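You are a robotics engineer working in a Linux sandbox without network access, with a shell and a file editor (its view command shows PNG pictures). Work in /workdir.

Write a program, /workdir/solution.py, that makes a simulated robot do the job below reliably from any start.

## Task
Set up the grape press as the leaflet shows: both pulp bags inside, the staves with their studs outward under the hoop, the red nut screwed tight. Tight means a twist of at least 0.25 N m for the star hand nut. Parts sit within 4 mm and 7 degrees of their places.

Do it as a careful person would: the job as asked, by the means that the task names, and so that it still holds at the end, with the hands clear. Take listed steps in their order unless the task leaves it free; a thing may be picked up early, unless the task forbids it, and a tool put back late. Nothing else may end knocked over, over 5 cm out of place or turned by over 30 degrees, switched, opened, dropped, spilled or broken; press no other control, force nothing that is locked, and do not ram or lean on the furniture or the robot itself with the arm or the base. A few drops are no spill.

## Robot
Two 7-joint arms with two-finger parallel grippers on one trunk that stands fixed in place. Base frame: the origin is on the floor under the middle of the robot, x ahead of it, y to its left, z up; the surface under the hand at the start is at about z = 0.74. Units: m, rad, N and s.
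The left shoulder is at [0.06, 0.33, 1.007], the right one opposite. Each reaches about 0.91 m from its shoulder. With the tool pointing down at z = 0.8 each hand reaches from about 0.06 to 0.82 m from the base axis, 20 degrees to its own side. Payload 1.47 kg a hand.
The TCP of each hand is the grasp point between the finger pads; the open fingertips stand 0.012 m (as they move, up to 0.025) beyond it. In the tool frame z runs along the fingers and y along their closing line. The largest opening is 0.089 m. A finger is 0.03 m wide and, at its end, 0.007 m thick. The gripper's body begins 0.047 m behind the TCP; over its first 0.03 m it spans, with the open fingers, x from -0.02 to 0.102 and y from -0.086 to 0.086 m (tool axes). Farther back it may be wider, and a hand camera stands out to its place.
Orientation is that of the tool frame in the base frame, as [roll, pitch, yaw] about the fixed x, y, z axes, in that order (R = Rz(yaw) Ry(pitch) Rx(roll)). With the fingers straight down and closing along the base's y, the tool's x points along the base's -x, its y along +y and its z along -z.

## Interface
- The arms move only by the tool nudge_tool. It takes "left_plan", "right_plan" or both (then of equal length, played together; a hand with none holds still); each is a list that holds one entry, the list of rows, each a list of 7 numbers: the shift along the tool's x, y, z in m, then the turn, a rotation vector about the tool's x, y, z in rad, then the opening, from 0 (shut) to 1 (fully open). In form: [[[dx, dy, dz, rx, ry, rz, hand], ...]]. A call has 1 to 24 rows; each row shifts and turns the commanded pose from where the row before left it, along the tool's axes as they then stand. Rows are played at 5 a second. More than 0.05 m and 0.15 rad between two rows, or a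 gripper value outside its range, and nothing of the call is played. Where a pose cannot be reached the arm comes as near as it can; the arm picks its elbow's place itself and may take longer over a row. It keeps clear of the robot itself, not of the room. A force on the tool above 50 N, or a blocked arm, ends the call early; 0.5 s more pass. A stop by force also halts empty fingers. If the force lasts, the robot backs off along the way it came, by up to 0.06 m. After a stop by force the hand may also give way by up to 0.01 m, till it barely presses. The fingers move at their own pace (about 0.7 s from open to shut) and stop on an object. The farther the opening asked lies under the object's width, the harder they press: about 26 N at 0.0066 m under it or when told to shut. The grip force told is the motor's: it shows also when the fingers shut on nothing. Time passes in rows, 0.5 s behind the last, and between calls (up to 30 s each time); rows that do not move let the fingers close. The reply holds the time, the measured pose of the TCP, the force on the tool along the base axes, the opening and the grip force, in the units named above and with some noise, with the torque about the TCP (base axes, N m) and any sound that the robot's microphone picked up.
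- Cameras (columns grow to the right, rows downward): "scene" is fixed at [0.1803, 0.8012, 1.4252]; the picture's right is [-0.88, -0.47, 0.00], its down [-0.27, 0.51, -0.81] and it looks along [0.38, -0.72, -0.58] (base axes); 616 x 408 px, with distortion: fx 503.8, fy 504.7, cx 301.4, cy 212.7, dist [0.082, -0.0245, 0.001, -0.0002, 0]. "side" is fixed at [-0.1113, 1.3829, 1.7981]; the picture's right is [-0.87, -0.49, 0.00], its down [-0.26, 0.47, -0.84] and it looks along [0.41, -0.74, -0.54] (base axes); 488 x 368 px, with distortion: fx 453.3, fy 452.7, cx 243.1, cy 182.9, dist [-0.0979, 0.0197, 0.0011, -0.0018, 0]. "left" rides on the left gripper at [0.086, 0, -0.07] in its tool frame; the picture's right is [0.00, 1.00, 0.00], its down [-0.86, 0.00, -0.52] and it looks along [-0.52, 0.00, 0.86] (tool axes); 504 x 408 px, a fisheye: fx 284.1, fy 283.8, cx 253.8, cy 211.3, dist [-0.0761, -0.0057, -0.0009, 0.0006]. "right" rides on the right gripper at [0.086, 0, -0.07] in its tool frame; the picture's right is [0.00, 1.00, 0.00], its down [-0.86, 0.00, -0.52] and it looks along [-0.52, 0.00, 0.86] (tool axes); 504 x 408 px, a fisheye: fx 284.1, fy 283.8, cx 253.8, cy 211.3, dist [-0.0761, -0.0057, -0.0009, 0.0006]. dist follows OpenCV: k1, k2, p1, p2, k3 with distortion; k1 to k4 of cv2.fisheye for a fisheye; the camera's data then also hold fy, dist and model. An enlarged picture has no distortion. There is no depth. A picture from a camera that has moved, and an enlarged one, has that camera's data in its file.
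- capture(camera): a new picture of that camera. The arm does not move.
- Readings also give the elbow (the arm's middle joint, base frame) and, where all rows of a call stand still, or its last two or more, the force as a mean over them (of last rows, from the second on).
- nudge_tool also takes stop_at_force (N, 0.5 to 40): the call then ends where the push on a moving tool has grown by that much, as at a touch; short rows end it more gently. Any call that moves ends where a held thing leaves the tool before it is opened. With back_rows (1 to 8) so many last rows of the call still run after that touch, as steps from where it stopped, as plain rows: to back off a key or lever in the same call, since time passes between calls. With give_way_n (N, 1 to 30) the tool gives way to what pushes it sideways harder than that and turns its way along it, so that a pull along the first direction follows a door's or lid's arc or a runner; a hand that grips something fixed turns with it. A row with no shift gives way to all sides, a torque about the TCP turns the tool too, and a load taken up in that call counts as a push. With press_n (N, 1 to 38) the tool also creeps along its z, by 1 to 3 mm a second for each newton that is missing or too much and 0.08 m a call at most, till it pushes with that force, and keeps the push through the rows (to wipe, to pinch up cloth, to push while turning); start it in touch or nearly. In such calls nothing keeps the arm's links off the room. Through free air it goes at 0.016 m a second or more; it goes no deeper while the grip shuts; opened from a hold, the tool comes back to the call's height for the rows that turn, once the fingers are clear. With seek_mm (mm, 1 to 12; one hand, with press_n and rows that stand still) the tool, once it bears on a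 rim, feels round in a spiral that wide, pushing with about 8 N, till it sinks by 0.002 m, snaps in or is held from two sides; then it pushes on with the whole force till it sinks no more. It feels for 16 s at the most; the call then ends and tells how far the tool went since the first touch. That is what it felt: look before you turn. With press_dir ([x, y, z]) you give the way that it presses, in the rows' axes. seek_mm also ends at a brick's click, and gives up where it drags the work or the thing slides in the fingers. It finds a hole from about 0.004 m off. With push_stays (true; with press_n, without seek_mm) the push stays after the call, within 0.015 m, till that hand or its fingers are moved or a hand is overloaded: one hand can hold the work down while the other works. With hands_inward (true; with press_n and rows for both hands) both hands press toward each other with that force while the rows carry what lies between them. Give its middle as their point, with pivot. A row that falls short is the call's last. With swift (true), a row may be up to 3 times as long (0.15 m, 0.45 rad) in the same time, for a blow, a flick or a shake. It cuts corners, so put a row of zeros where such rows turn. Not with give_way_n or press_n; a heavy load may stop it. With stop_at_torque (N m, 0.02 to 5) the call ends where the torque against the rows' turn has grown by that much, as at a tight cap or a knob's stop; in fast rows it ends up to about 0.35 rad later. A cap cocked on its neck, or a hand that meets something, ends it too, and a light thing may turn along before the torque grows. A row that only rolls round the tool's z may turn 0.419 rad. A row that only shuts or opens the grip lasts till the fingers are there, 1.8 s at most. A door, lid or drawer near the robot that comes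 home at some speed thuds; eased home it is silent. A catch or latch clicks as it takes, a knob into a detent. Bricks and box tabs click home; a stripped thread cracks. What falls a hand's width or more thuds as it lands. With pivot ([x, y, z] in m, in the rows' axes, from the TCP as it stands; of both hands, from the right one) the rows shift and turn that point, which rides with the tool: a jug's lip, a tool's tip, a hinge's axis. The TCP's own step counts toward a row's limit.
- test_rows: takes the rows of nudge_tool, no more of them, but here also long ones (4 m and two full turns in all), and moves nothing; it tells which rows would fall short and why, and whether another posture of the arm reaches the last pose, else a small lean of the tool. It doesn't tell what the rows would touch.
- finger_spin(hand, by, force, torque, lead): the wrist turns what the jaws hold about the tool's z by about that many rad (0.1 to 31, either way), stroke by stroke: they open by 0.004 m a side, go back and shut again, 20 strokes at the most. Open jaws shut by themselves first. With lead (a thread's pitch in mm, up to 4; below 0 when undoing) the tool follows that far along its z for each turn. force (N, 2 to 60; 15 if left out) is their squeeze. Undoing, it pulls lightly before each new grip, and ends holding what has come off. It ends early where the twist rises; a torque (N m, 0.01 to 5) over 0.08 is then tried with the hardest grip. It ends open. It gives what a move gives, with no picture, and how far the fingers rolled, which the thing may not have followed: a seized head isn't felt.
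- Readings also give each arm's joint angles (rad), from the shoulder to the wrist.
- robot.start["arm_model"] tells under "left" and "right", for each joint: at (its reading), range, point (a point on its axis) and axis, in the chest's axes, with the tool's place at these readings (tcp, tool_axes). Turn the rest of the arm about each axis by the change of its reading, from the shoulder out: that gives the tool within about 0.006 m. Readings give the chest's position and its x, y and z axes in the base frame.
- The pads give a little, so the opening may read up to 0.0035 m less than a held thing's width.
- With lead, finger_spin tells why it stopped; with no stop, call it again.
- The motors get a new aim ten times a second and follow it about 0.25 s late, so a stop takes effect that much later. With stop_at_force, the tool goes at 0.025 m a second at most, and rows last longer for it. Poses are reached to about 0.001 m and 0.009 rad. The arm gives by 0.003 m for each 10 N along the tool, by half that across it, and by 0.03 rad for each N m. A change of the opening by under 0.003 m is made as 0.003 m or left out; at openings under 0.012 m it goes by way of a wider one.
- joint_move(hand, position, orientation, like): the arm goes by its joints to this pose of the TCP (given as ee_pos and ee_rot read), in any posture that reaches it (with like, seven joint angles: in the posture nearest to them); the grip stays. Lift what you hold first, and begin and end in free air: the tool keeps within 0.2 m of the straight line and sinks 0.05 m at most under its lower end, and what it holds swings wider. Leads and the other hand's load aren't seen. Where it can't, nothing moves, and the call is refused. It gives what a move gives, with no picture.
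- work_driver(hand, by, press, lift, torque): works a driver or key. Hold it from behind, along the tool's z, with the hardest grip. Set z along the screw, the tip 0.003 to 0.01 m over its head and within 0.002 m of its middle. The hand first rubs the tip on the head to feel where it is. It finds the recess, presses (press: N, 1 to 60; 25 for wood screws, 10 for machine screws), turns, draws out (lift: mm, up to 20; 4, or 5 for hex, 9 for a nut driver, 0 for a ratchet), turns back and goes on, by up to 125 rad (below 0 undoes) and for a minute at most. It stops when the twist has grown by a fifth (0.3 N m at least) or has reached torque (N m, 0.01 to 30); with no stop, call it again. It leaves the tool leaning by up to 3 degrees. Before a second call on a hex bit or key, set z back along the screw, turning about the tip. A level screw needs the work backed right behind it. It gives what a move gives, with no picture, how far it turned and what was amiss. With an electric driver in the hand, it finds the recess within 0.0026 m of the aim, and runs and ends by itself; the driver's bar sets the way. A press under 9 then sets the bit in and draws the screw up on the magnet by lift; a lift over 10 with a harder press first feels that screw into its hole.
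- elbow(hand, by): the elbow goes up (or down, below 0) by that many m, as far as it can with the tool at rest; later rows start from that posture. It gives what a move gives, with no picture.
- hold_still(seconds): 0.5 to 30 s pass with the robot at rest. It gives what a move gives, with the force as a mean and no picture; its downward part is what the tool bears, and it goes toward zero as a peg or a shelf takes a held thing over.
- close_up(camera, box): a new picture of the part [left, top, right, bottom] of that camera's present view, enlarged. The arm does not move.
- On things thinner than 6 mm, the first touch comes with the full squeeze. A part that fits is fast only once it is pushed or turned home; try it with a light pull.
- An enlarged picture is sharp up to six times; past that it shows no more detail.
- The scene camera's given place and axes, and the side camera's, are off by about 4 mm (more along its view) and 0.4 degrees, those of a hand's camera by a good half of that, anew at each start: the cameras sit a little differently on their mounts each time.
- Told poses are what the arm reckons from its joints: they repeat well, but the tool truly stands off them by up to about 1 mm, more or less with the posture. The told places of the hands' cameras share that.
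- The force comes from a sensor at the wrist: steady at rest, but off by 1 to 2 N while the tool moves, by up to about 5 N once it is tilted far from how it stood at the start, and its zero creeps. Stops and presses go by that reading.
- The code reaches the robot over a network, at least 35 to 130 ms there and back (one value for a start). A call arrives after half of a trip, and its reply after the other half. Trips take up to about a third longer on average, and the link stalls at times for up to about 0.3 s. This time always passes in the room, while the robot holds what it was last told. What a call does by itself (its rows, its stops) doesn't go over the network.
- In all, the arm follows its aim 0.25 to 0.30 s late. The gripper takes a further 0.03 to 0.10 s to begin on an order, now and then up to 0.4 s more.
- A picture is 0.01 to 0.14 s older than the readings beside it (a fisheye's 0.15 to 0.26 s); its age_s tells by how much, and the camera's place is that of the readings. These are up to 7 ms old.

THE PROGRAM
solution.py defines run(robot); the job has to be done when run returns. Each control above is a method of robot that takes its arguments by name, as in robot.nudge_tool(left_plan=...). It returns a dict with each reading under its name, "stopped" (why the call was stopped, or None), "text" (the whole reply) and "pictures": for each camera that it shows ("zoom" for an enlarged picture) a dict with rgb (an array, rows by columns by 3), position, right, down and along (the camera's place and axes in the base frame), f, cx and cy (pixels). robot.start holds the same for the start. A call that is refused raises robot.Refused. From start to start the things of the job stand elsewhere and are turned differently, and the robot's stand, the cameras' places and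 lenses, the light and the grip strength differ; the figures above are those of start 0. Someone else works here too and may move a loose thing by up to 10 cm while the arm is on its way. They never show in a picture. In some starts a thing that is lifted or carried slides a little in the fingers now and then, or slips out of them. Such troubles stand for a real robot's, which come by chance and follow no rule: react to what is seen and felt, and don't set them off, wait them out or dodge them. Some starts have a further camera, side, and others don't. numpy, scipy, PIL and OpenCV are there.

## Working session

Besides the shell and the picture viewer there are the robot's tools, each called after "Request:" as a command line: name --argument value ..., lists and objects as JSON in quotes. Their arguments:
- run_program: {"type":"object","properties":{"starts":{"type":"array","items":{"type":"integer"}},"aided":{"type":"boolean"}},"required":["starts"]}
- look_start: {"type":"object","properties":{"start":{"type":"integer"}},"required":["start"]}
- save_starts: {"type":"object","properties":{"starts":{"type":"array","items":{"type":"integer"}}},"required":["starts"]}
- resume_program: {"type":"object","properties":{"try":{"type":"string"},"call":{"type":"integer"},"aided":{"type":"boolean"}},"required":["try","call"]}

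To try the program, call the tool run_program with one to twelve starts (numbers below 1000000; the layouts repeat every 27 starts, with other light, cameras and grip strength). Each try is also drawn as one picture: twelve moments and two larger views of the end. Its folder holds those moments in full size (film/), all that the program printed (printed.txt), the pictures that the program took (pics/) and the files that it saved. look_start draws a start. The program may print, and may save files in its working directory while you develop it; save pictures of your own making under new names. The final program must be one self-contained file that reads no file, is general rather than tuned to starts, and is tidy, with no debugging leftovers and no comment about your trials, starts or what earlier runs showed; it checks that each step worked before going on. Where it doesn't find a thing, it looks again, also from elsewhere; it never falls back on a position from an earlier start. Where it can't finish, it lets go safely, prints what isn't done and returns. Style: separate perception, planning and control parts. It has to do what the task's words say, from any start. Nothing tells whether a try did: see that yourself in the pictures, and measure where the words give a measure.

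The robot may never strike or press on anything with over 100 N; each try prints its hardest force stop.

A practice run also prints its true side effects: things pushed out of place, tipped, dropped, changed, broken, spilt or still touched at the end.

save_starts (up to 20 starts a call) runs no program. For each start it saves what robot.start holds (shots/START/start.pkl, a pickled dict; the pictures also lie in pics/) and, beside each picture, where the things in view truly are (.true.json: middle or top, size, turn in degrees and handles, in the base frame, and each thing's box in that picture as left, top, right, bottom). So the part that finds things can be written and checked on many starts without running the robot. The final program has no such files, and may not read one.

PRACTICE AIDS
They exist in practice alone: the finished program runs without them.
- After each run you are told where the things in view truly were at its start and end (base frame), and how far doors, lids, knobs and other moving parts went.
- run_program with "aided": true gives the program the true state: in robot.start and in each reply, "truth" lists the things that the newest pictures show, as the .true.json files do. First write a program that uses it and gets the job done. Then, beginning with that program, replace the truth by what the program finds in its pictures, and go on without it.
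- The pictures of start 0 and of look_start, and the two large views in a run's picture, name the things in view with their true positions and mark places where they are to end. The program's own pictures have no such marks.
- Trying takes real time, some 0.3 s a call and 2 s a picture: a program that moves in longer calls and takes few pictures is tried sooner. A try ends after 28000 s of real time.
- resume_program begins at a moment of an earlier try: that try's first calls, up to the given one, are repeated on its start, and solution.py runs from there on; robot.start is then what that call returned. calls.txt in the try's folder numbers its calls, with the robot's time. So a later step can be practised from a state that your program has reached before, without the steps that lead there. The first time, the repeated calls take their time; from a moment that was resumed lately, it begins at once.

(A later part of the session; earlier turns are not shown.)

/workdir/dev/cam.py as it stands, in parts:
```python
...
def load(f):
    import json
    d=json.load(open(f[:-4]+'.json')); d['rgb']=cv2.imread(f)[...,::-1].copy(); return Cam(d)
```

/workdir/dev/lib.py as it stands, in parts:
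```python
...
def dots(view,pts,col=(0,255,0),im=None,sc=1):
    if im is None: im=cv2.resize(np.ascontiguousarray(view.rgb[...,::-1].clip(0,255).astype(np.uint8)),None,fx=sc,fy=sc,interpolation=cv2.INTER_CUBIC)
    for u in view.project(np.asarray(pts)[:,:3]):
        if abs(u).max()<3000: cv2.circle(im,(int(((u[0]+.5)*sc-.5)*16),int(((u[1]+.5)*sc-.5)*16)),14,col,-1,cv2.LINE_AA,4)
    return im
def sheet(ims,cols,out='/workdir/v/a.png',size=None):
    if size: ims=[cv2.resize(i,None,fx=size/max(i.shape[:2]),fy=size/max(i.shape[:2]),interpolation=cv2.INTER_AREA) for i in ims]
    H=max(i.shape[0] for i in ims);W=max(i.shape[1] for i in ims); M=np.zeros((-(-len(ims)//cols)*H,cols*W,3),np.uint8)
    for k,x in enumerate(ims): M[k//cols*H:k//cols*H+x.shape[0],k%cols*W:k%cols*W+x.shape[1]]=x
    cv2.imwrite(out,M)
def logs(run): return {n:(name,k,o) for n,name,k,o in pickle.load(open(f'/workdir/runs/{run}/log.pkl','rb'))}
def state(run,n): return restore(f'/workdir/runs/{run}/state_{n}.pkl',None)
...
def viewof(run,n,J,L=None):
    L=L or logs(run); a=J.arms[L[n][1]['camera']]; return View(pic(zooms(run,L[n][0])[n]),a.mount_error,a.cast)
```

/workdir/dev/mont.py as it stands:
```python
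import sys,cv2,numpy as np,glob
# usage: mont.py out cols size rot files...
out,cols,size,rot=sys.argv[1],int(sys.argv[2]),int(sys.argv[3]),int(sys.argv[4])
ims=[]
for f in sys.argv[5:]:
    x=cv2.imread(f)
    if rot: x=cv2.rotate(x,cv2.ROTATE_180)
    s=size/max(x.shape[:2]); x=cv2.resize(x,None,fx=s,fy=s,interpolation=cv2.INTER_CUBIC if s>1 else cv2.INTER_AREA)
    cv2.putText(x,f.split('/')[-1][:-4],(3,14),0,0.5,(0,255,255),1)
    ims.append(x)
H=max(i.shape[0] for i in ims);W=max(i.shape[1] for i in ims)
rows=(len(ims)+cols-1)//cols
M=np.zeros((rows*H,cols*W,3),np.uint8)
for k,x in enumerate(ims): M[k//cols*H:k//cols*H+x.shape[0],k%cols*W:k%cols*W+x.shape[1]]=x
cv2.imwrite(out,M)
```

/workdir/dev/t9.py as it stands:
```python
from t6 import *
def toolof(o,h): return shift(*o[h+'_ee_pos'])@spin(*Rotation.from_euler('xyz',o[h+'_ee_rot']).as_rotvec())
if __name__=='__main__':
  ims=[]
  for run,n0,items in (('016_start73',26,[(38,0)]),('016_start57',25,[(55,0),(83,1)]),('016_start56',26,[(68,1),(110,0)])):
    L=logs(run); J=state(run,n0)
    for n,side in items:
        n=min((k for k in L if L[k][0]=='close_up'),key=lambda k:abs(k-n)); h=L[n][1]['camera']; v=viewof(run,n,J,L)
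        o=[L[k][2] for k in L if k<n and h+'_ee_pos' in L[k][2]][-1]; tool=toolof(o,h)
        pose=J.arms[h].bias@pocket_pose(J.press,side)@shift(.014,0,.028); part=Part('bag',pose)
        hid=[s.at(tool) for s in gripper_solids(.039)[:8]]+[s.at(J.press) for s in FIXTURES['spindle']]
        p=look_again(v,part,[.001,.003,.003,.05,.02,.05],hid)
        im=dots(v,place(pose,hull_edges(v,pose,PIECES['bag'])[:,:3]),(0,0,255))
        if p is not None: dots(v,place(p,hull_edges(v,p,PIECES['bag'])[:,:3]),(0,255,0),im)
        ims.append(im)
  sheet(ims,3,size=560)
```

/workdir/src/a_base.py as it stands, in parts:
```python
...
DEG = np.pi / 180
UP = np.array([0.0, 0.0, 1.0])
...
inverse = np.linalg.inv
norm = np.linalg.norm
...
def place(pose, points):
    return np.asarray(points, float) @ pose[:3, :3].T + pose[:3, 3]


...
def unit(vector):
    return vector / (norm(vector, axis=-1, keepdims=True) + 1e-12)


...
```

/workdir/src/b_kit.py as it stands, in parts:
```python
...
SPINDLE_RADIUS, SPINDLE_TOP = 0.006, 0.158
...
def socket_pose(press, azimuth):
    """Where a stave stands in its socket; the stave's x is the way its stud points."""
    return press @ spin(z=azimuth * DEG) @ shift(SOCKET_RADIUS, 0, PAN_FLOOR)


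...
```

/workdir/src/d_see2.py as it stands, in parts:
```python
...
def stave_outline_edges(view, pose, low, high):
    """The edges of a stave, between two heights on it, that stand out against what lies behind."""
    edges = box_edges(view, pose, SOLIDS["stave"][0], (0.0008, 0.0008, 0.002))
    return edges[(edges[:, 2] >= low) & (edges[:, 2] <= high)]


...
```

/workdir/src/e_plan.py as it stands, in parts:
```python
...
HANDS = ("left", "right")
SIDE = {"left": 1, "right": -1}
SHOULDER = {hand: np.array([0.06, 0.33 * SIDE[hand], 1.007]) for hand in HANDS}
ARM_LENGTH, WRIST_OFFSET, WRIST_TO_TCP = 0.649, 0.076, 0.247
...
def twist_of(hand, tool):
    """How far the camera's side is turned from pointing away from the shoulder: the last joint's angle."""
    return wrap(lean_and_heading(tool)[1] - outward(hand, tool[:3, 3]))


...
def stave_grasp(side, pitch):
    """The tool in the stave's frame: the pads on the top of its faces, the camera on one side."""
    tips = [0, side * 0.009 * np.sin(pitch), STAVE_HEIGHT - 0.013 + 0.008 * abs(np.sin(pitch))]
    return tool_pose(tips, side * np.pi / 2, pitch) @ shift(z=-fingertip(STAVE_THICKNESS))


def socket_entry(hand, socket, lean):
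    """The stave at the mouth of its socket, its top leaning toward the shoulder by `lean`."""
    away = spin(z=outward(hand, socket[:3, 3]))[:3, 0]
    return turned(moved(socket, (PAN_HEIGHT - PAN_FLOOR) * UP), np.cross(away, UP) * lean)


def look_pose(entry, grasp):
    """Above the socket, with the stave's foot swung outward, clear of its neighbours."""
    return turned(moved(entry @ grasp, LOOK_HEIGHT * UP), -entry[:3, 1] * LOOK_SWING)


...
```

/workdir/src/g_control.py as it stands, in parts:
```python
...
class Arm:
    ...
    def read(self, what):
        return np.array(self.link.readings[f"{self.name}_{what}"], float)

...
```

Request:
run_program --starts '[73,70,62]'

```text
start 73: the program ran to its end; ended at 128 s after 77 calls; force stops 0; side effects: must bag is still touched; picture: runs/017_start73/film.png
truly, at the start (base frame, m): grape press pan middle [0.595, -0.02, 0.831], turned -90.0 degrees; grape pulp bag middle [0.738, 0.371, 0.779], turned 5.0 degrees; grape pulp bag middle [0.732, 0.145, 0.779], turned -90.0 degrees; press stave middle [0.526, 0.3, 0.799], turned -90.0 degrees; press stave middle [0.526, 0.245, 0.799], turned -90.0 degrees; press stave middle [0.526, 0.19, 0.799], turned -90.0 degrees; press stave middle [0.526, 0.135, 0.799], turned -90.0 degrees; press stave middle [0.581, 0.3, 0.799], turned -90.0 degrees; press stave middle [0.581, 0.245, 0.799], turned -90.0 degrees; press stave middle [0.581, 0.19, 0.799], turned -90.0 degrees; press stave middle [0.581, 0.135, 0.799], turned -90.0 degrees; press stave middle [0.636, 0.3, 0.799], turned -90.0 degrees; press stave middle [0.636, 0.245, 0.799], turned -90.0 degrees; press stave middle [0.636, 0.19, 0.799], turned -90.0 degrees; press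 stave middle [0.636, 0.135, 0.799], turned -90.0 degrees; press hoop middle [0.57, -0.26, 0.778], turned -90.0 degrees
truly, at the end (base frame, m): grape press pan middle [0.595, -0.02, 0.831], turned -90.0 degrees; grape pulp bag middle [0.575, -0.02, 0.842], turned 90.0 degrees; grape pulp bag middle [0.634, -0.017, 0.805], turned -90.0 degrees; press stave middle [0.526, 0.3, 0.799], turned -90.0 degrees; press stave middle [0.526, 0.245, 0.799], turned -90.0 degrees; press stave middle [0.526, 0.19, 0.799], turned -90.0 degrees; press stave middle [0.526, 0.135, 0.799], turned -90.0 degrees; press stave middle [0.581, 0.3, 0.799], turned -90.0 degrees; press stave middle [0.581, 0.245, 0.799], turned -90.0 degrees; press stave middle [0.581, 0.19, 0.799], turned -90.0 degrees; press stave middle [0.581, 0.135, 0.799], turned -90.0 degrees; press stave middle [0.636, 0.3, 0.799], turned -90.0 degrees; press stave middle [0.636, 0.245, 0.799], turned -90.0 degrees; press stave middle [0.636, 0.19, 0.799], turned -90.0 degrees; press stave middle [0.636, 0.135, 0.799], turned -90.0 degrees; press hoop middle [0.57, -0.26, 0.778], turned -90.0 degrees
[25s #16] calibrated right [ 0.6056 -0.0199  0.752 ] -0.27 0.9
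   elbow reset [ 1.199  0.143 -0.625  2.145  0.213  0.36  -0.154]
[45s #26] calibrated left [ 0.6042 -0.0206  0.752 ] 0.17 0.91
[45s #26] spotted bag [0.126 0.166 0.   ]
[45s #26] spotted bag [0.138 0.387 0.   ]
[45s #26] spotted hoop [-0.032 -0.236  0.008]
[45s #26] spotted plate [ 0.111 -0.181  0.   ]
[45s #26] spotted washer [ 0.217 -0.287  0.   ]
[45s #26] spotted nut [ 0.114 -0.428  0.   ]
== checkpoint survey call 26 t 44.6
   recognise bag [0.7318 0.144  0.7525] yaw 0.0 tilt 0.0 mis 0.17
[52s #31] way bag exact left cost 1.3 lean [10, 10]
   again bag [-1.1 -0.6  1.8] [ 0.  -0.  -0.1] mis 0.22
   grip bag 0.0383 28.3 [ 0.1  0.  -0.2]
   again bag [ 0.2 -0.3 -1.2] [ 1.1 -0.1 -0.2] mis 0.22
[74s #42]   lowered [-0.2  0.6  2. ] [-0.3 -0.3  0.4] [ 0.08 -0.05  0.02]
   again bag [-0.   0.7 -0.2] [-0.8 -0.3  0.1] mis 0.28
[77s #46] placed True
   recognise bag [0.7375 0.3703 0.7508] yaw 95.3 tilt 0.0 mis 0.29
[85s #51] way bag exact left cost 1.7 lean [10, 10]
   again bag [-0.4 -0.3  2.9] [ 0.2  0.  -0.2] mis 0.26
   grip bag 0.0383 28.0 [-0.1  0.   0.2]
   again bag [ 0.1 -0.1 -1.8] [-1.8 -0.1 -0.1] mis 0.68
[109s #63]   lowered [ 1.1  0.2 19.5] [-0.4 -1.1 -1.6] [-0.01 -0.07 -0.05]
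   again bag [ 0.1  0.  -0.2] [-0.  -0.1 -0.1] mis 0.71
[118s #70]   lowered [ 1.  -0.1 22.5] [-0.2 -1.4 -0.4] [ 0.05 -0.07 -0.03]
   again bag [-0.1  0.2 -0.3] [ 0.3 -0.2 -0.1] mis 0.65
[126s #76]   lowered [-0.9  0.1 22.4] [ 0.7 -1.4 -0.7] [ 0.02 -0.02 -0.06]
Traceback (most recent call last):
  File "solution.py", line 1741, in run
    try: main(rec)
         ~~~~^^^^^
  File "solution.py", line 1748, in main
    for bag in P('bag'): job.set_bag(bag)
                         ~~~~~~~~~~~^^^^^
  File "solution.py", line 1578, in set_bag
    raise Trouble("a bag does not go into the pan")
<run_path>.Trouble: a bag does not go into the pan
real 300 {'nudge_tool': 253, 'joint_move': 15, 'hold_still': 3, 'capture': 7, 'close_up': 19}

start 70: the program ran to its end; ended at 554 s after 316 calls; force stops 0; side effects: none; picture: runs/017_start70/film.png
truly, at the start (base frame, m): grape press pan middle [0.645, 0.13, 0.831], turned -90.0 degrees; grape pulp bag middle [0.819, 0.51, 0.779], turned -111.0 degrees; grape pulp bag middle [0.765, 0.296, 0.779], turned 169.0 degrees; press stave middle [0.576, 0.45, 0.799], turned -90.0 degrees; press stave middle [0.576, 0.395, 0.799], turned -90.0 degrees; press stave middle [0.576, 0.34, 0.799], turned -90.0 degrees; press stave middle [0.576, 0.285, 0.799], turned -90.0 degrees; press stave middle [0.631, 0.45, 0.799], turned -90.0 degrees; press stave middle [0.631, 0.395, 0.799], turned -90.0 degrees; press stave middle [0.631, 0.34, 0.799], turned -90.0 degrees; press stave middle [0.631, 0.285, 0.799], turned -90.0 degrees; press stave middle [0.686, 0.45, 0.799], turned -90.0 degrees; press stave middle [0.686, 0.395, 0.799], turned -90.0 degrees; press stave middle [0.686, 0.34, 0.799], turned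 -90.0 degrees; press stave middle [0.686, 0.285, 0.799], turned -90.0 degrees; press hoop middle [0.62, -0.11, 0.778], turned -90.0 degrees
truly, at the end (base frame, m): grape press pan middle [0.645, 0.13, 0.831], turned -90.0 degrees; grape pulp bag middle [0.684, 0.13, 0.805], turned -89.0 degrees; grape pulp bag middle [0.626, 0.13, 0.805], turned 90.0 degrees; press stave middle [0.711, 0.098, 0.825], turned 60.0 degrees; press stave middle [0.718, 0.131, 0.825], turned 90.0 degrees; press stave middle [0.71, 0.162, 0.825], turned 120.0 degrees; press stave middle [0.687, 0.185, 0.825], turned 150.0 degrees; press stave middle [0.622, 0.185, 0.825], turned -150.0 degrees; press stave middle [0.655, 0.194, 0.825], turned 180.0 degrees; press stave middle [0.656, 0.066, 0.825], turned 0.0 degrees; press stave middle [0.686, 0.075, 0.825], turned 30.0 degrees; press stave middle [0.623, 0.075, 0.825], turned -30.0 degrees; press stave middle [0.6, 0.098, 0.825], turned -60.0 degrees; press stave middle [0.591, 0.13, 0.825], turned -89.0 degrees; press stave middle [0.599, 0.161, 0.825], turned -120.0 degrees; press hoop middle [0.654, 0.13, 0.862], turned -90.0 degrees
 ] True [ 0.9 -0.2 -0.3]
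[389s #220] stave left az -150 pitch 0 lean 0 slack 0.117
   rack share 0.47 126
[393s #222] rack [-1.1  1.  -0. ]
   grip stave 0.0101 27.8 [ 0.9  0.2 -0.4]
[403s #228] seen stave [-1.3 -0.2  0. ] [ -0. -12.  -0.] 0.29 pan [-0.9  1.1] 0.62
[408s #231] probe [-0.8 -0.7  3.1] [ 0.1 -0.1  3.1] [ 0.4 -0.1 -5.3] False [ 1.  -0.2 -0.9]
[410s #232] home [ -0.1   0.3 -13.7] True [ 1.2 -0.1 -0.3]
[412s #234] stave left az -120 pitch 0 lean 0 slack 0.088
   rack share 0.54 126
[416s #236] rack [-1.8  1.  -0. ]
   grip stave 0.0101 27.8 [ 1.  -0.2 -0.6]
[428s #242] seen stave [-2.   0.4 -0. ] [-0. 22. -0.] 1.0 pan [-0.8 -0.1] 0.63
[433s #245] probe [-1.2  0.1  3.3] [ 0.1 -0.1  3.2] [ 0.3 -0.6 -4.1] False [ 2.1  1.4 -1.3]
[435s #246] home [  1.6  -0.3 -14.1] True [1.1 0.5 0.2]
== checkpoint staves call 248 t 437.1
   elbow reset [ 0.724 -0.86  -0.798  2.356 -0.653  1.328  0.454]
   recognise hoop [ 0.6197 -0.1094  0.7604] yaw 0.3 tilt 0.0 mis 0.44
[454s #257] way hoop exact left cost 0.1 lean [0, 0]
   again hoop [ 1.4 -0.8 -0.3] [ 0.1  0.2 -0. ] mis 0.63
   grip hoop 0.0181 27.7 [ 0.6  0.2 -0.6]
== checkpoint fetched hoop call 262 t 465.0
   again hoop [-1.6 -0.1 -0.1] [ 0.1  0.5 -0.1] mis 0.61
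[469s #266]   pan [ 0.2 -0.6] 0.94
[477s #270]   lowered [-0.3 -0.  -2. ] [0.6 0.3 0. ] [ 0.01  0.23 -0.02]
== checkpoint hoop call 272 t 478.8
   recognise plate [ 0.7694 -0.0293  0.7518] yaw -90.0 tilt 0.0 mis 0.1
[489s #278] way plate exact right cost 1.2 lean [16, 16]
   again plate [ 0.2  0.3 -0. ] [-0.1 -0.1 -0. ] mis 0.0
   grip plate 0.042 27.8 [-1.  -1.   0.1]
== checkpoint fetched plate call 283 t 498.9
   again plate [-0.5  0.3 -0.6] [0. 0. 0.] mis 0.46
[503s #287]   pan [ 0.2 -0.3] 0.9
[516s #292]   lowered [ 1.3  1.1 -0.2] [-0.8 -0.8 -0.1] [ 0.07 -0.13  0.01]
== checkpoint plate call 294 t 518.1
   recognise washer [ 0.7    -0.3325  0.7409] yaw -9.6 tilt 0.0 mis 0.04
[526s #299] way washer exact right cost 0.9 lean [16, 16]
   again washer [ 0.3  0.2 -0.3] [-0.  0.  0.] mis 0.11
   grip washer 0.034 28.1 [-0.4 -1.1 -0.1]
== checkpoint fetched washer call 304 t 535.2
   again washer [ 0.6  0.4 -0.1] [-0.1  0.2  0. ] mis 0.38
[540s #308]   pan [ 0.2 -0.1] 0.96
[546s #312]   lowered [-0.5 -0.3 14.2] [-0.4 -0.7 -0.5] [ 0.12 -0.07  0.  ]
[552s #314]   lowered [0.1 0.1 0.2] [-0.6 -0.5  0.5] [ 0.15 -0.08 -0.01]
== checkpoint washer call 316 t 554.0
real 1511 {'nudge_tool': 1404, 'joint_move': 19, 'hold_still': 11, 'capture': 12, 'close_up': 56}

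start 62: the program ran to its end; ended at 81 s after 49 calls; force stops 0; side effects: none; picture: runs/017_start62/film.png
truly, at the start (base frame, m): grape press pan middle [0.644, -0.159, 0.831], turned -90.0 degrees; grape pulp bag middle [0.849, 0.157, 0.778], turned 120.0 degrees; grape pulp bag middle [0.764, 0.014, 0.779], turned -95.0 degrees; press stave middle [0.575, 0.161, 0.799], turned -90.0 degrees; press stave middle [0.575, 0.106, 0.799], turned -90.0 degrees; press stave middle [0.575, 0.051, 0.799], turned -90.0 degrees; press stave middle [0.575, -0.004, 0.799], turned -90.0 degrees; press stave middle [0.63, 0.161, 0.799], turned -90.0 degrees; press stave middle [0.63, 0.106, 0.799], turned -90.0 degrees; press stave middle [0.63, 0.051, 0.799], turned -90.0 degrees; press stave middle [0.63, -0.004, 0.799], turned -90.0 degrees; press stave middle [0.685, 0.161, 0.799], turned -90.0 degrees; press stave middle [0.685, 0.106, 0.799], turned -90.0 degrees; press stave middle [0.685, 0.051, 0.799], turned -90.0 degrees; press stave middle [0.685, -0.004, 0.799], turned -90.0 degrees; press hoop middle [0.62, -0.399, 0.778], turned -90.0 degrees
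truly, at the end (base frame, m): grape press pan middle [0.644, -0.159, 0.831], turned -90.0 degrees; grape pulp bag middle [0.466, -0.108, 0.767], turned 120.0 degrees; grape pulp bag middle [0.764, 0.014, 0.779], turned -95.0 degrees; press stave middle [0.575, 0.161, 0.799], turned -90.0 degrees; press stave middle [0.575, 0.106, 0.799], turned -90.0 degrees; press stave middle [0.575, 0.051, 0.799], turned -90.0 degrees; press stave middle [0.575, -0.004, 0.799], turned -90.0 degrees; press stave middle [0.63, 0.161, 0.799], turned -90.0 degrees; press stave middle [0.63, 0.106, 0.799], turned -90.0 degrees; press stave middle [0.63, 0.051, 0.799], turned -90.0 degrees; press stave middle [0.63, -0.004, 0.799], turned -90.0 degrees; press stave middle [0.685, 0.161, 0.799], turned -90.0 degrees; press stave middle [0.685, 0.106, 0.799], turned -90.0 degrees; press stave middle [0.685, 0.051, 0.799], turned -90.0 degrees; press stave middle [0.685, -0.004, 0.799], turned -90.0 degrees; press hoop middle [0.62, -0.399, 0.778], turned -90.0 degrees
[24s #16] calibrated right [ 0.6537 -0.1595  0.752 ] 0.46 0.91
   elbow reset [ 0.801  0.543 -0.609  1.421  0.143  1.203  1.154]
[43s #26] calibrated left [ 0.6527 -0.1595  0.752 ] 0.21 0.92
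[43s #26] spotted bag [0.2  0.32 0.  ]
[43s #26] spotted bag [0.109 0.17  0.   ]
[43s #26] spotted hoop [-0.034 -0.236  0.008]
[43s #26] spotted plate [ 0.107 -0.153  0.   ]
[43s #26] spotted washer [ 0.175 -0.24   0.   ]
[43s #26] spotted nut [ 0.193 -0.331  0.   ]
== checkpoint survey call 26 t 42.8
   elbow reset [ 1.107  0.948 -0.808  0.909  0.508  1.218  1.075]
   recognise bag [0.8401 0.1554 0.7506] yaw -148.4 tilt 15.2 mis 0.26
[53s #33] way bag staging left cost 11.3 lean [31, 40]
   again bag [ 0.3 -0.   1.2] [-0.1 -0.   0.6] mis 0.26
   grip bag 0.0473 26.3 [1.5 1.9 3.2]
[73s #41] put down [0.0002 0.0009 0.0068] [-0.6  0.7  0.8]
   elbow reset [-0.087  0.466  0.99   2.402  0.681 -0.283 -1.058]
   elbow reset [-0.026 -0.147  0.81   2.293  0.798  0.354 -0.899]
   elbow reset [ 0.126 -0.202  0.62   2.224  0.661  0.48  -0.764]
Traceback (most recent call last):
  File "solution.py", line 1741, in run
    try: main(rec)
         ~~~~^^^^^
  File "solution.py", line 1748, in main
    for bag in P('bag'): job.set_bag(bag)
                         ~~~~~~~~~~~^^^^^
  File "solution.py", line 1567, in set_bag
    arm, pocket = self.fetch(bag, seats("bag", self.press, taken))
                  ~~~~~~~~~~^^^^^^^^^^^^^^^^^^^^^^^^^^^^^^^^^^^^^^
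  File "solution.py", line 1497, in fetch
    self.locate(part)
    ~~~~~~~~~~~^^^^^^
  File "solution.py", line 1484, in locate
    if part.pose[2, 3] > 0 and (self.inspect(part) or self.inspect(part)):
                                ~~~~~~~~~~~~^^^^^^
  File "solution.py", line 1465, in inspect
    arm, views = self.use(nearer_hand(part.middle())), []
                 ~~~~~~~~^^^^^^^^^^^^^^^^^^^^^^^^^^^^
  File "solution.py", line 1406, in use
    other.travel(rest_pose(other.name))
    ~~~~~~~~~~~~^^^^^^^^^^^^^^^^^^^^^^^
  File "solution.py", line 1334, in travel
    raise Trouble(f"the {self.name} arm does not get to {goal[:3, 3].round(3)}")
<run_path>.Trouble: the left arm does not get to [0.4  0.46 1.03]
real 159 {'nudge_tool': 120, 'joint_move': 22, 'hold_still': 1, 'capture': 5, 'close_up': 8}
```

```bash
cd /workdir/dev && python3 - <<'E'
from t9 import *
for run,n0,ns in (('017_start73',26,(41,42,60,61,62,63,67,68,69,70,75,76)),('016_start73',26,(39,42,44)),('016_start57',25,(59,87)),('016_start56',26,(72,114))):
    L=logs(run); J=state(run,n0)
    for n in ns:
        o=L[n][2]; h='left' if 'left_plan' in L[n][1] else 'right'
        if h+'_ee_pos' not in o: continue
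        t=toolof(o,h); top=place(J.arms[h].bias@J.press,[0,0,SPINDLE_TOP])
        print(run[-2:],n,h,(place(inverse(t),top)*1000).round(1),o[h+'_force'],o[h+'_moment'],(o['stopped'] or '')[:70])
E
cd ..; python3 dev/mont.py v/a.png 2 640 0 $(ls runs/017_start73/pics/*zoom.png | tail -1) $(ls runs/017_start73/film/* | tail -1)
```

```text
73 41 left [ 41.5  29.1 -50.6] [-0.3, 0.1, -1.3] [0.03, -0.06, 0.02] 
73 42 left [ 44.6  29.4 -68. ] [-0.3, -0.3, 0.4] [0.08, -0.05, 0.02] stopped in row 12 (left hand): the force on the tool changed by as muc
73 60 left [ 35.4  29.9 -50.3] [4.3, -3.6, -3.3] [0.08, 0.24, -0.22] stopped in row 1 (left hand): the force on the tool changed by as much
73 61 left [ 35.4  30.6 -50.2] [0.0, -2.5, -2.5] [0.04, 0.06, -0.08] 
73 62 left [ 35.5  29.4 -50. ] [-2.5, -2.2, -1.8] [0.07, -0.15, -0.03] 
73 63 left [ 35.5  28.5 -51.8] [-0.4, -1.1, -1.6] [-0.01, -0.07, -0.05] stopped in row 4 (left hand): the force on the tool changed by as much
73 67 left [ 34.6  30.9 -48.5] [1.3, -1.4, -0.2] [0.01, -0.01, -0.08] stopped in row 1 (left hand): the force on the tool changed by as much
73 68 left [ 34.6  30.2 -48.5] [-2.7, -1.2, 0.3] [0.05, -0.22, -0.01] 
73 69 left [ 34.5  29.3 -48.3] [-3.0, -1.2, 0.2] [0.02, -0.27, 0.0] 
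73 70 left [ 34.8  29.1 -48.5] [-0.2, -1.4, -0.4] [0.05, -0.07, -0.03] stopped in row 3 (left hand): the force on the tool changed by as much
73 75 left [ 34.6  29.4 -48.5] [1.8, -1.6, -0.4] [0.05, 0.03, -0.09] 
73 76 left [ 34.8  30.3 -48.4] [0.7, -1.4, -0.7] [0.02, -0.02, -0.06] stopped in row 3 (left hand): the force on the tool changed by as much
73 39 left [ 35.5  33.6 -55. ] [-0.7, 1.5, -1.6] [-0.04, -0.08, -0.05] stopped in row 2 (left hand): the force on the tool changed by as much
73 42 left [ 35.9  29.2 -57.2] [-0.6, 0.2, 0.1] [0.01, -0.05, 0.0] stopped in row 4 (left hand): the force on the tool changed by as much
73 44 left [ 34.8  41.9 -51.8] [-0.3, 2.6, -2.1] [-0.05, -0.05, -0.1] stopped in row 11 (left hand): the force on the tool passed its limit 
57 59 left [ 41.4  29.6 -73. ] [0.7, -0.4, 0.5] [0.09, 0.02, 0.0] stopped in row 12 (left hand): the force on the tool changed by as muc
57 87 left [ 41.2 -28.3 -72.2] [0.0, -0.3, 0.4] [0.12, 0.01, 0.0] stopped in row 12 (left hand): the force on the tool changed by as muc
56 72 right [-40.8  29.1 -73.3] [-0.1, -0.3, 1.3] [-0.01, 0.05, -0.01] 
56 114 right [ 41.8 -29.1 -72.9] [0.1, -0.2, 0.0] [-0.01, -0.02, 0.0] stopped in row 12 (right hand): the force on the tool changed by as mu
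```

View /workdir/v/a.png

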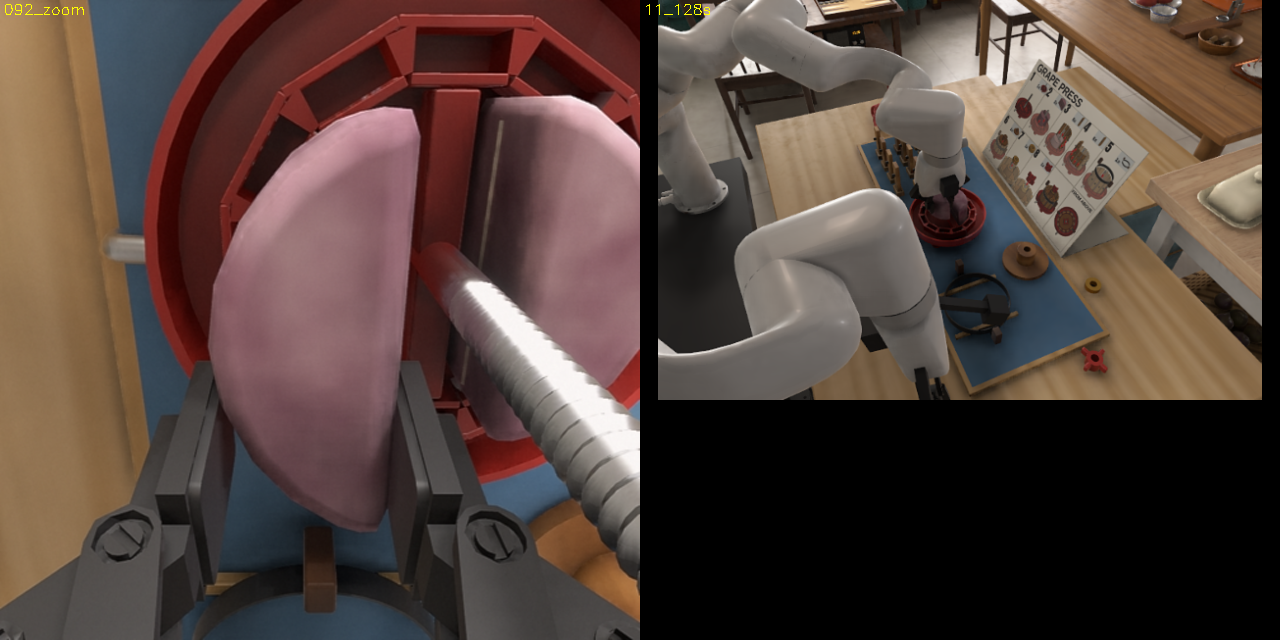

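```bash
cd /workdir/dev && grep -c "elbow reset" ../runs/017_start70/printed.txt; grep -E "seen stave|probe|wiggle|RESYNC|STOP|rack \[" ../runs/017_start70/printed.txt | cut -c1-150 | awk '{ $1="";$2=""; print}' | head -40; python3 - <<'E'
from t9 import *
for run in ('017_start70','017_start62'):
    L=logs(run); last={}
    for n,(name,k,o) in L.items():
        for h in HANDS:
            if (h+'_plan' in k or k.get('hand')==h) and h+'_joint angles' in o:
                j=np.array(o[h+'_joint angles'])
                if name=='joint_move' or (h in last and abs(j[2]-last[h])>0.25):
                    if n>26: print(run[-2:],n,name[:5],h[0],np.round(o[h+'_ee_pos'],2),'j3 %.2f j5 %.2f j6 %.2f'%(j[2],j[4],j[5]),'elbow',np.round(o[h+'_elbow'],2))
                last[h]=j[2]
E
```

```text
3
  rack [-1.8 -0.7 -0. ]
  seen stave [ 1.4 -11.5 -0. ] [0. 3. 0.] 0.27 pan [-0.5 -0. ] 0.76
  probe [ 0.6 -0.9 3.6] [ 0.1 -0.1 3.7] [-0. -0.6 -4.3] False [ 0.2 -0.7 -0.3]
  seen stave [ 0.9 -1.8 -0. ] [ 0. -14. 0.] 0.32 pan [-0.4 0.1] 0.79
  probe [ 1.3 -0.6 3.3] [ 0.1 -0.1 3.9] [-0.1 0. -4.3] False [ 0.7 -0.1 -0.3]
  seen stave [-0.3 -0.2 0.1] [1. 3. 0.] 1.0 pan [-0.7 0.4] 0.82
  probe [ 1.4 -0.8 2.4] [ 0.4 -0.1 2. ] [-0.6 0. -5.9] False [ 0.8 -0.2 -0.4]
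  rack [-1.6 0.6 -0. ]
  seen stave [-0.8 0.3 0.1] [-1. 19. 0.] 1.0 pan [-0.1 -0.8] 0.61
  probe [ 0.9 -0.4 2.7] [0.7 0.8 2.5] [-0.1 0.6 -5.3] False [ 0.8 0. -0.5]
  rack [-0.6 0.6 -0. ]
  seen stave [0.2 1.2 0. ] [-0. 5. -0.] 1.0 pan [-0.8 -0.8] 0.69
  probe [0.8 0. 3.3] [-0.8 0.6 3.1] [-1. 0.7 -4.9] False [ 0.9 0. -0.8]
  rack [-0.8 0.9 -0. ]
  seen stave [-0.7 0.7 0. ] [-0. 8. 0.] 0.83 pan [-0.8 -0.4] 0.53
  probe [0.6 1.4 2.2] [-0.1 0.9 2.7] [-0.2 0.9 -5.6] False [ 0.5 0.5 -1.3]
  seen stave [-0.4 -1.2 0. ] [-0. 4. -0.] 0.48 pan [-0.4 -0.2] 0.74
  probe [-0.3 -1.1 2.6] [ 0. -0.4 2.7] [0. 0.2 1.8] True [ 0.4 -0.1 -0.6]
  wiggle [ -0.7 0.4 -13.7] [-0.2 0. 2.6]
  seen stave [-1.7 -0.2 0.1] [ 1. 17. -0.] 1.0 pan [-0.5 -0.5] 0.76
  probe [0.8 0. 3.3] [-0.3 -0.2 3.1] [ 0.1 -0.2 -4.7] False [ 0.6 0. -1. ]
  rack [-2. 1.6 0. ]
  seen stave [-1.9 0.2 0. ] [ 0. 13. 0.] 0.97 pan [-0.1 -0.6] 0.74
  probe [ 1. -0.7 3. ] [-0.1 0.4 3.1] [-0.4 -0.2 -5.6] False [ 0.8 0. -0.8]
  rack [-0.7 1. 0. ]
  seen stave [-0.8 24.3 0. ] [-1. 12. 0.] 0.31 pan [-0.4 1. ] 0.57
  probe [ 0. -1.2 3. ] [ 0.3 -0.5 2.8] [ 0.5 -0.2 -4.5] False [ 0.9 -0.1 -0.9]
  rack [-1.1 1. -0. ]
  seen stave [-1.3 -0.2 0. ] [ -0. -12. -0.] 0.29 pan [-0.9 1.1] 0.62
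  probe [-0.8 -0.7 3.1] [ 0.1 -0.1 3.1] [ 0.4 -0.1 -5.3] False [ 1. -0.2 -0.9]
  rack [-1.8 1. -0. ]
  seen stave [-2. 0.4 -0. ] [-0. 22. -0.] 1.0 pan [-0.8 -0.1] 0.63
  probe [-1.2 0.1 3.3] [ 0.1 -0.1 3.2] [ 0.3 -0.6 -4.1] False [ 2.1 1.4 -1.3]
70 31 nudge l [0.72 0.36 0.94] j3 0.10 j5 0.52 j6 0.68 elbow [0.23 0.36 1.25]
70 38 nudge l [0.61 0.16 0.86] j3 0.28 j5 0.05 j6 0.87 elbow [0.24 0.32 1.25]
70 48 nudge l [0.78 0.45 0.94] j3 -0.26 j5 -0.27 j6 0.76 elbow [0.29 0.32 1.2 ]
70 51 nudge l [0.76 0.55 0.94] j3 0.12 j5 0.39 j6 0.78 elbow [0.26 0.43 1.2 ]
70 53 nudge l [0.8  0.46 0.85] j3 -0.41 j5 -0.07 j6 1.03 elbow [0.34 0.32 1.1 ]
70 73 nudge l [0.69 0.18 1.02] j3 -0.16 j5 -0.03 j6 1.44 elbow [0.26 0.26 1.22]
70 82 nudge l [0.58 0.34 0.91] j3 -0.44 j5 0.12 j6 0.99 elbow [0.18 0.31 1.28]
70 88 nudge l [0.7  0.18 1.04] j3 -0.10 j5 -0.01 j6 1.45 elbow [0.26 0.27 1.21]
70 97 nudge l [0.58 0.39 0.96] j3 -0.48 j5 0.10 j6 1.11 elbow [0.17 0.32 1.28]
70 103 nudge l [0.68 0.19 1.04] j3 -0.11 j5 0.04 j6 1.38 elbow [0.25 0.28 1.23]
70 128 nudge l [0.64 0.26 0.96] j3 0.12 j5 -0.05 j6 1.20 elbow [0.22 0.32 1.26]
70 160 nudge l [0.63 0.4  0.89] j3 -0.31 j5 0.15 j6 1.03 elbow [0.23 0.32 1.25]
70 165 nudge l [0.66 0.19 0.96] j3 -0.02 j5 -0.11 j6 1.30 elbow [0.24 0.28 1.23]
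70 178 nudge l [0.63 0.45 0.89] j3 -0.31 j5 0.16 j6 1.04 elbow [0.24 0.34 1.25]
70 249 nudge l [0.4  0.46 1.03] j3 -0.22 j5 -0.12 j6 1.11 elbow [-0.05  0.33  1.28]
70 251 joint r [ 0.4  -0.46  1.08] j3 0.14 j5 0.11 j6 1.25 elbow [-0.03 -0.27  1.28]
70 257 nudge r [ 0.4  -0.46  1.03] j3 -0.16 j5 -0.08 j6 1.11 elbow [-0.05 -0.32  1.29]
70 258 nudge l [ 0.62 -0.02  0.85] j3 0.20 j5 -0.16 j6 1.12 elbow [0.28 0.22 1.18]
70 273 nudge l [0.4  0.46 1.03] j3 -0.14 j5 -0.06 j6 1.10 elbow [-0.05  0.31  1.28]
70 277 nudge r [ 0.7  -0.01  0.94] j3 -0.29 j5 -0.28 j6 0.70 elbow [ 0.22 -0.2   1.22]
70 279 nudge r [ 0.76 -0.04  0.85] j3 -0.03 j5 0.08 j6 0.89 elbow [ 0.31 -0.22  1.13]
70 295 nudge r [ 0.66 -0.28  0.92] j3 -0.40 j5 -0.50 j6 0.54 elbow [ 0.18 -0.28  1.27]
62 28 joint l [ 0.63 -0.14  1.02] j3 -0.29 j5 0.04 j6 1.18 elbow [0.22 0.15 1.18]
62 32 nudge l [0.82 0.22 0.94] j3 0.12 j5 0.35 j6 0.86 elbow [0.31 0.33 1.17]
62 39 nudge l [ 0.46 -0.09  0.86] j3 0.80 j5 0.79 j6 -0.17 elbow [0.2  0.27 1.26]
62 45 joint l [ 0.44 -0.06  1.01] j3 0.81 j5 0.80 j6 0.35 elbow [0.05 0.29 1.3 ]
62 47 joint l [ 0.44 -0.06  1.06] j3 0.62 j5 0.66 j6 0.48 elbow [0.04 0.3  1.3 ]
62 49 joint l [ 0.44 -0.06  1.11] j3 0.51 j5 0.56 j6 0.61 elbow [0.03 0.31 1.3 ]
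```

```bash
cd /workdir/dev && python3 - <<'E'
from t9 import *
for run in ('017_start70','017_start62','016_start56','016_start57','014_start51','015_start67'):
    L=logs(run); out=[]
    for n,(name,k,o) in L.items():
        for h in HANDS:
            if (h+'_plan' in k or k.get('hand')==h) and h+'_joint angles' in o:
                j=np.array(o[h+'_joint angles']); t=toolof(o,h); w=unit(t[:3,3]-WRIST_TO_TCP*t[:3,2]-SHOULDER[h]); e=np.array(o[h+'_elbow'])-SHOULDER[h]
                side=unit(np.cross(UP,w)); sw=np.arctan2(e@side,e@np.cross(w,side))/DEG
                out.append((n,h[0],round(sw),j[2],j[6]*-1*-SIDE[h]-twist_of(h,t),o[h+'_elbow'][2],j[0],j[1]))
    a=np.array([x[2:] for x in out if x[0]>3]); print(run,'swivel',a[:,0].min(),a[:,0].max(),'j3',a[:,1].min(),a[:,1].max(),'j7-twist',a[:,2].min().round(2),a[:,2].max().round(2),'elbow z',a[:,3].min(),'j1',a[:,4].min(),a[:,4].max(),'j2',a[:,5].min(),a[:,5].max())
    print('   ',[(x[0],x[1],x[2],round(x[3],1)) for x in out if abs(x[2])>28 and x[0]>3][:14])
import pickle
m=pickle.load(open('/workdir/shots/0/start.pkl','rb'))['arm_model']
print([ (j['range']) for j in m['left']['joints']] if 'joints' in m['left'] else m['left'].keys())
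E
```

```text
017_start70 swivel -45.0 27.0 j3 -0.805 0.408 j7-twist -0.63 0.63 elbow z 1.0711 j1 -0.562 1.058 j2 -0.876 1.189
    [(17, 'r', -45, np.float64(-0.8)), (250, 'r', -44, np.float64(-0.7))]
017_start62 swivel -41.0 23.0 j3 -0.82 1.073 j7-twist -0.88 0.29 elbow z 1.0731 j1 -0.309 1.141 j2 -0.628 1.175
    [(25, 'l', -41, np.float64(-0.8)), (27, 'l', -40, np.float64(-0.8))]
016_start56 swivel -39.0 24.0 j3 -0.813 1.009 j7-twist -1.03 0.69 elbow z 1.0442 j1 -0.377 1.264 j2 -0.635 1.272
    [(25, 'l', -39, np.float64(-0.8)), (27, 'l', -38, np.float64(-0.8)), (89, 'l', -31, np.float64(-0.2)), (90, 'l', -32, np.float64(-0.2)), (91, 'l', -30, np.float64(-0.2))]
016_start57 swivel -47.0 39.0 j3 -0.819 1.133 j7-twist -0.6 0.77 elbow z 1.1542 j1 -0.562 1.318 j2 -0.897 0.878
    [(17, 'r', -37, np.float64(-0.7)), (41, 'r', -36, np.float64(-0.7)), (46, 'r', 35, np.float64(1.1)), (48, 'r', 39, np.float64(0.9)), (50, 'r', -46, np.float64(-0.8)), (63, 'r', -47, np.float64(-0.8))]
014_start51 swivel -38.0 23.0 j3 -0.813 0.445 j7-twist -0.31 0.3 elbow z 1.1228 j1 -0.106 1.138 j2 -0.642 0.993
    [(25, 'l', -38, np.float64(-0.8)), (27, 'l', -37, np.float64(-0.8))]
015_start67 swivel -21.0 25.0 j3 -0.763 0.661 j7-twist -0.63 0.62 elbow z 1.1539 j1 -0.264 1.274 j2 -0.649 0.885
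    []
dict_keys(['at', 'range', 'point', 'axis', 'slides', 'tcp', 'tool_axes'])
```

```bash
cd /workdir/dev && cat > t11.py <<'E'
from t9 import *
import re
def stave_looks(run,n0):
    txt=open(f'/workdir/runs/{run}/printed.txt').read(); L=logs(run); J=state(run,n0); out=[]
    for m in re.finditer(r'#(\d+)\] stave (\w+) az (-?\d+) pitch (-?\d+) lean (\d+).*?#(\d+)\] seen stave',txt,re.S):
        n=int(m[6]); h=m[2]; o=[L[k][2] for k in L if k<n and h+'_ee_pos' in L[k][2]][-1]; tool=toolof(o,h)
        entry=socket_entry(h,socket_pose(J.press,int(m[3])),int(m[5])*DEG)
        g=min((stave_grasp(s,int(m[4])*DEG*k) for s in (1,-1) for k in (1,-1)),key=lambda g:norm(look_pose(entry,g)-tool))
        out.append((n,int(m[3]),viewof(run,n,J,L),tool,tool@inverse(g)))
    return J,out
if __name__=='__main__':
    J,out=stave_looks('017_start70',248); ims=[]
    for n,az,v,tool,pose in out: ims.append(dots(v,place(pose,stave_outline_edges(v,pose,-1,.05)[::2,:3])))
    sheet(ims,4,size=420)
E
python3 t11.py
```

```text
(no output)
```

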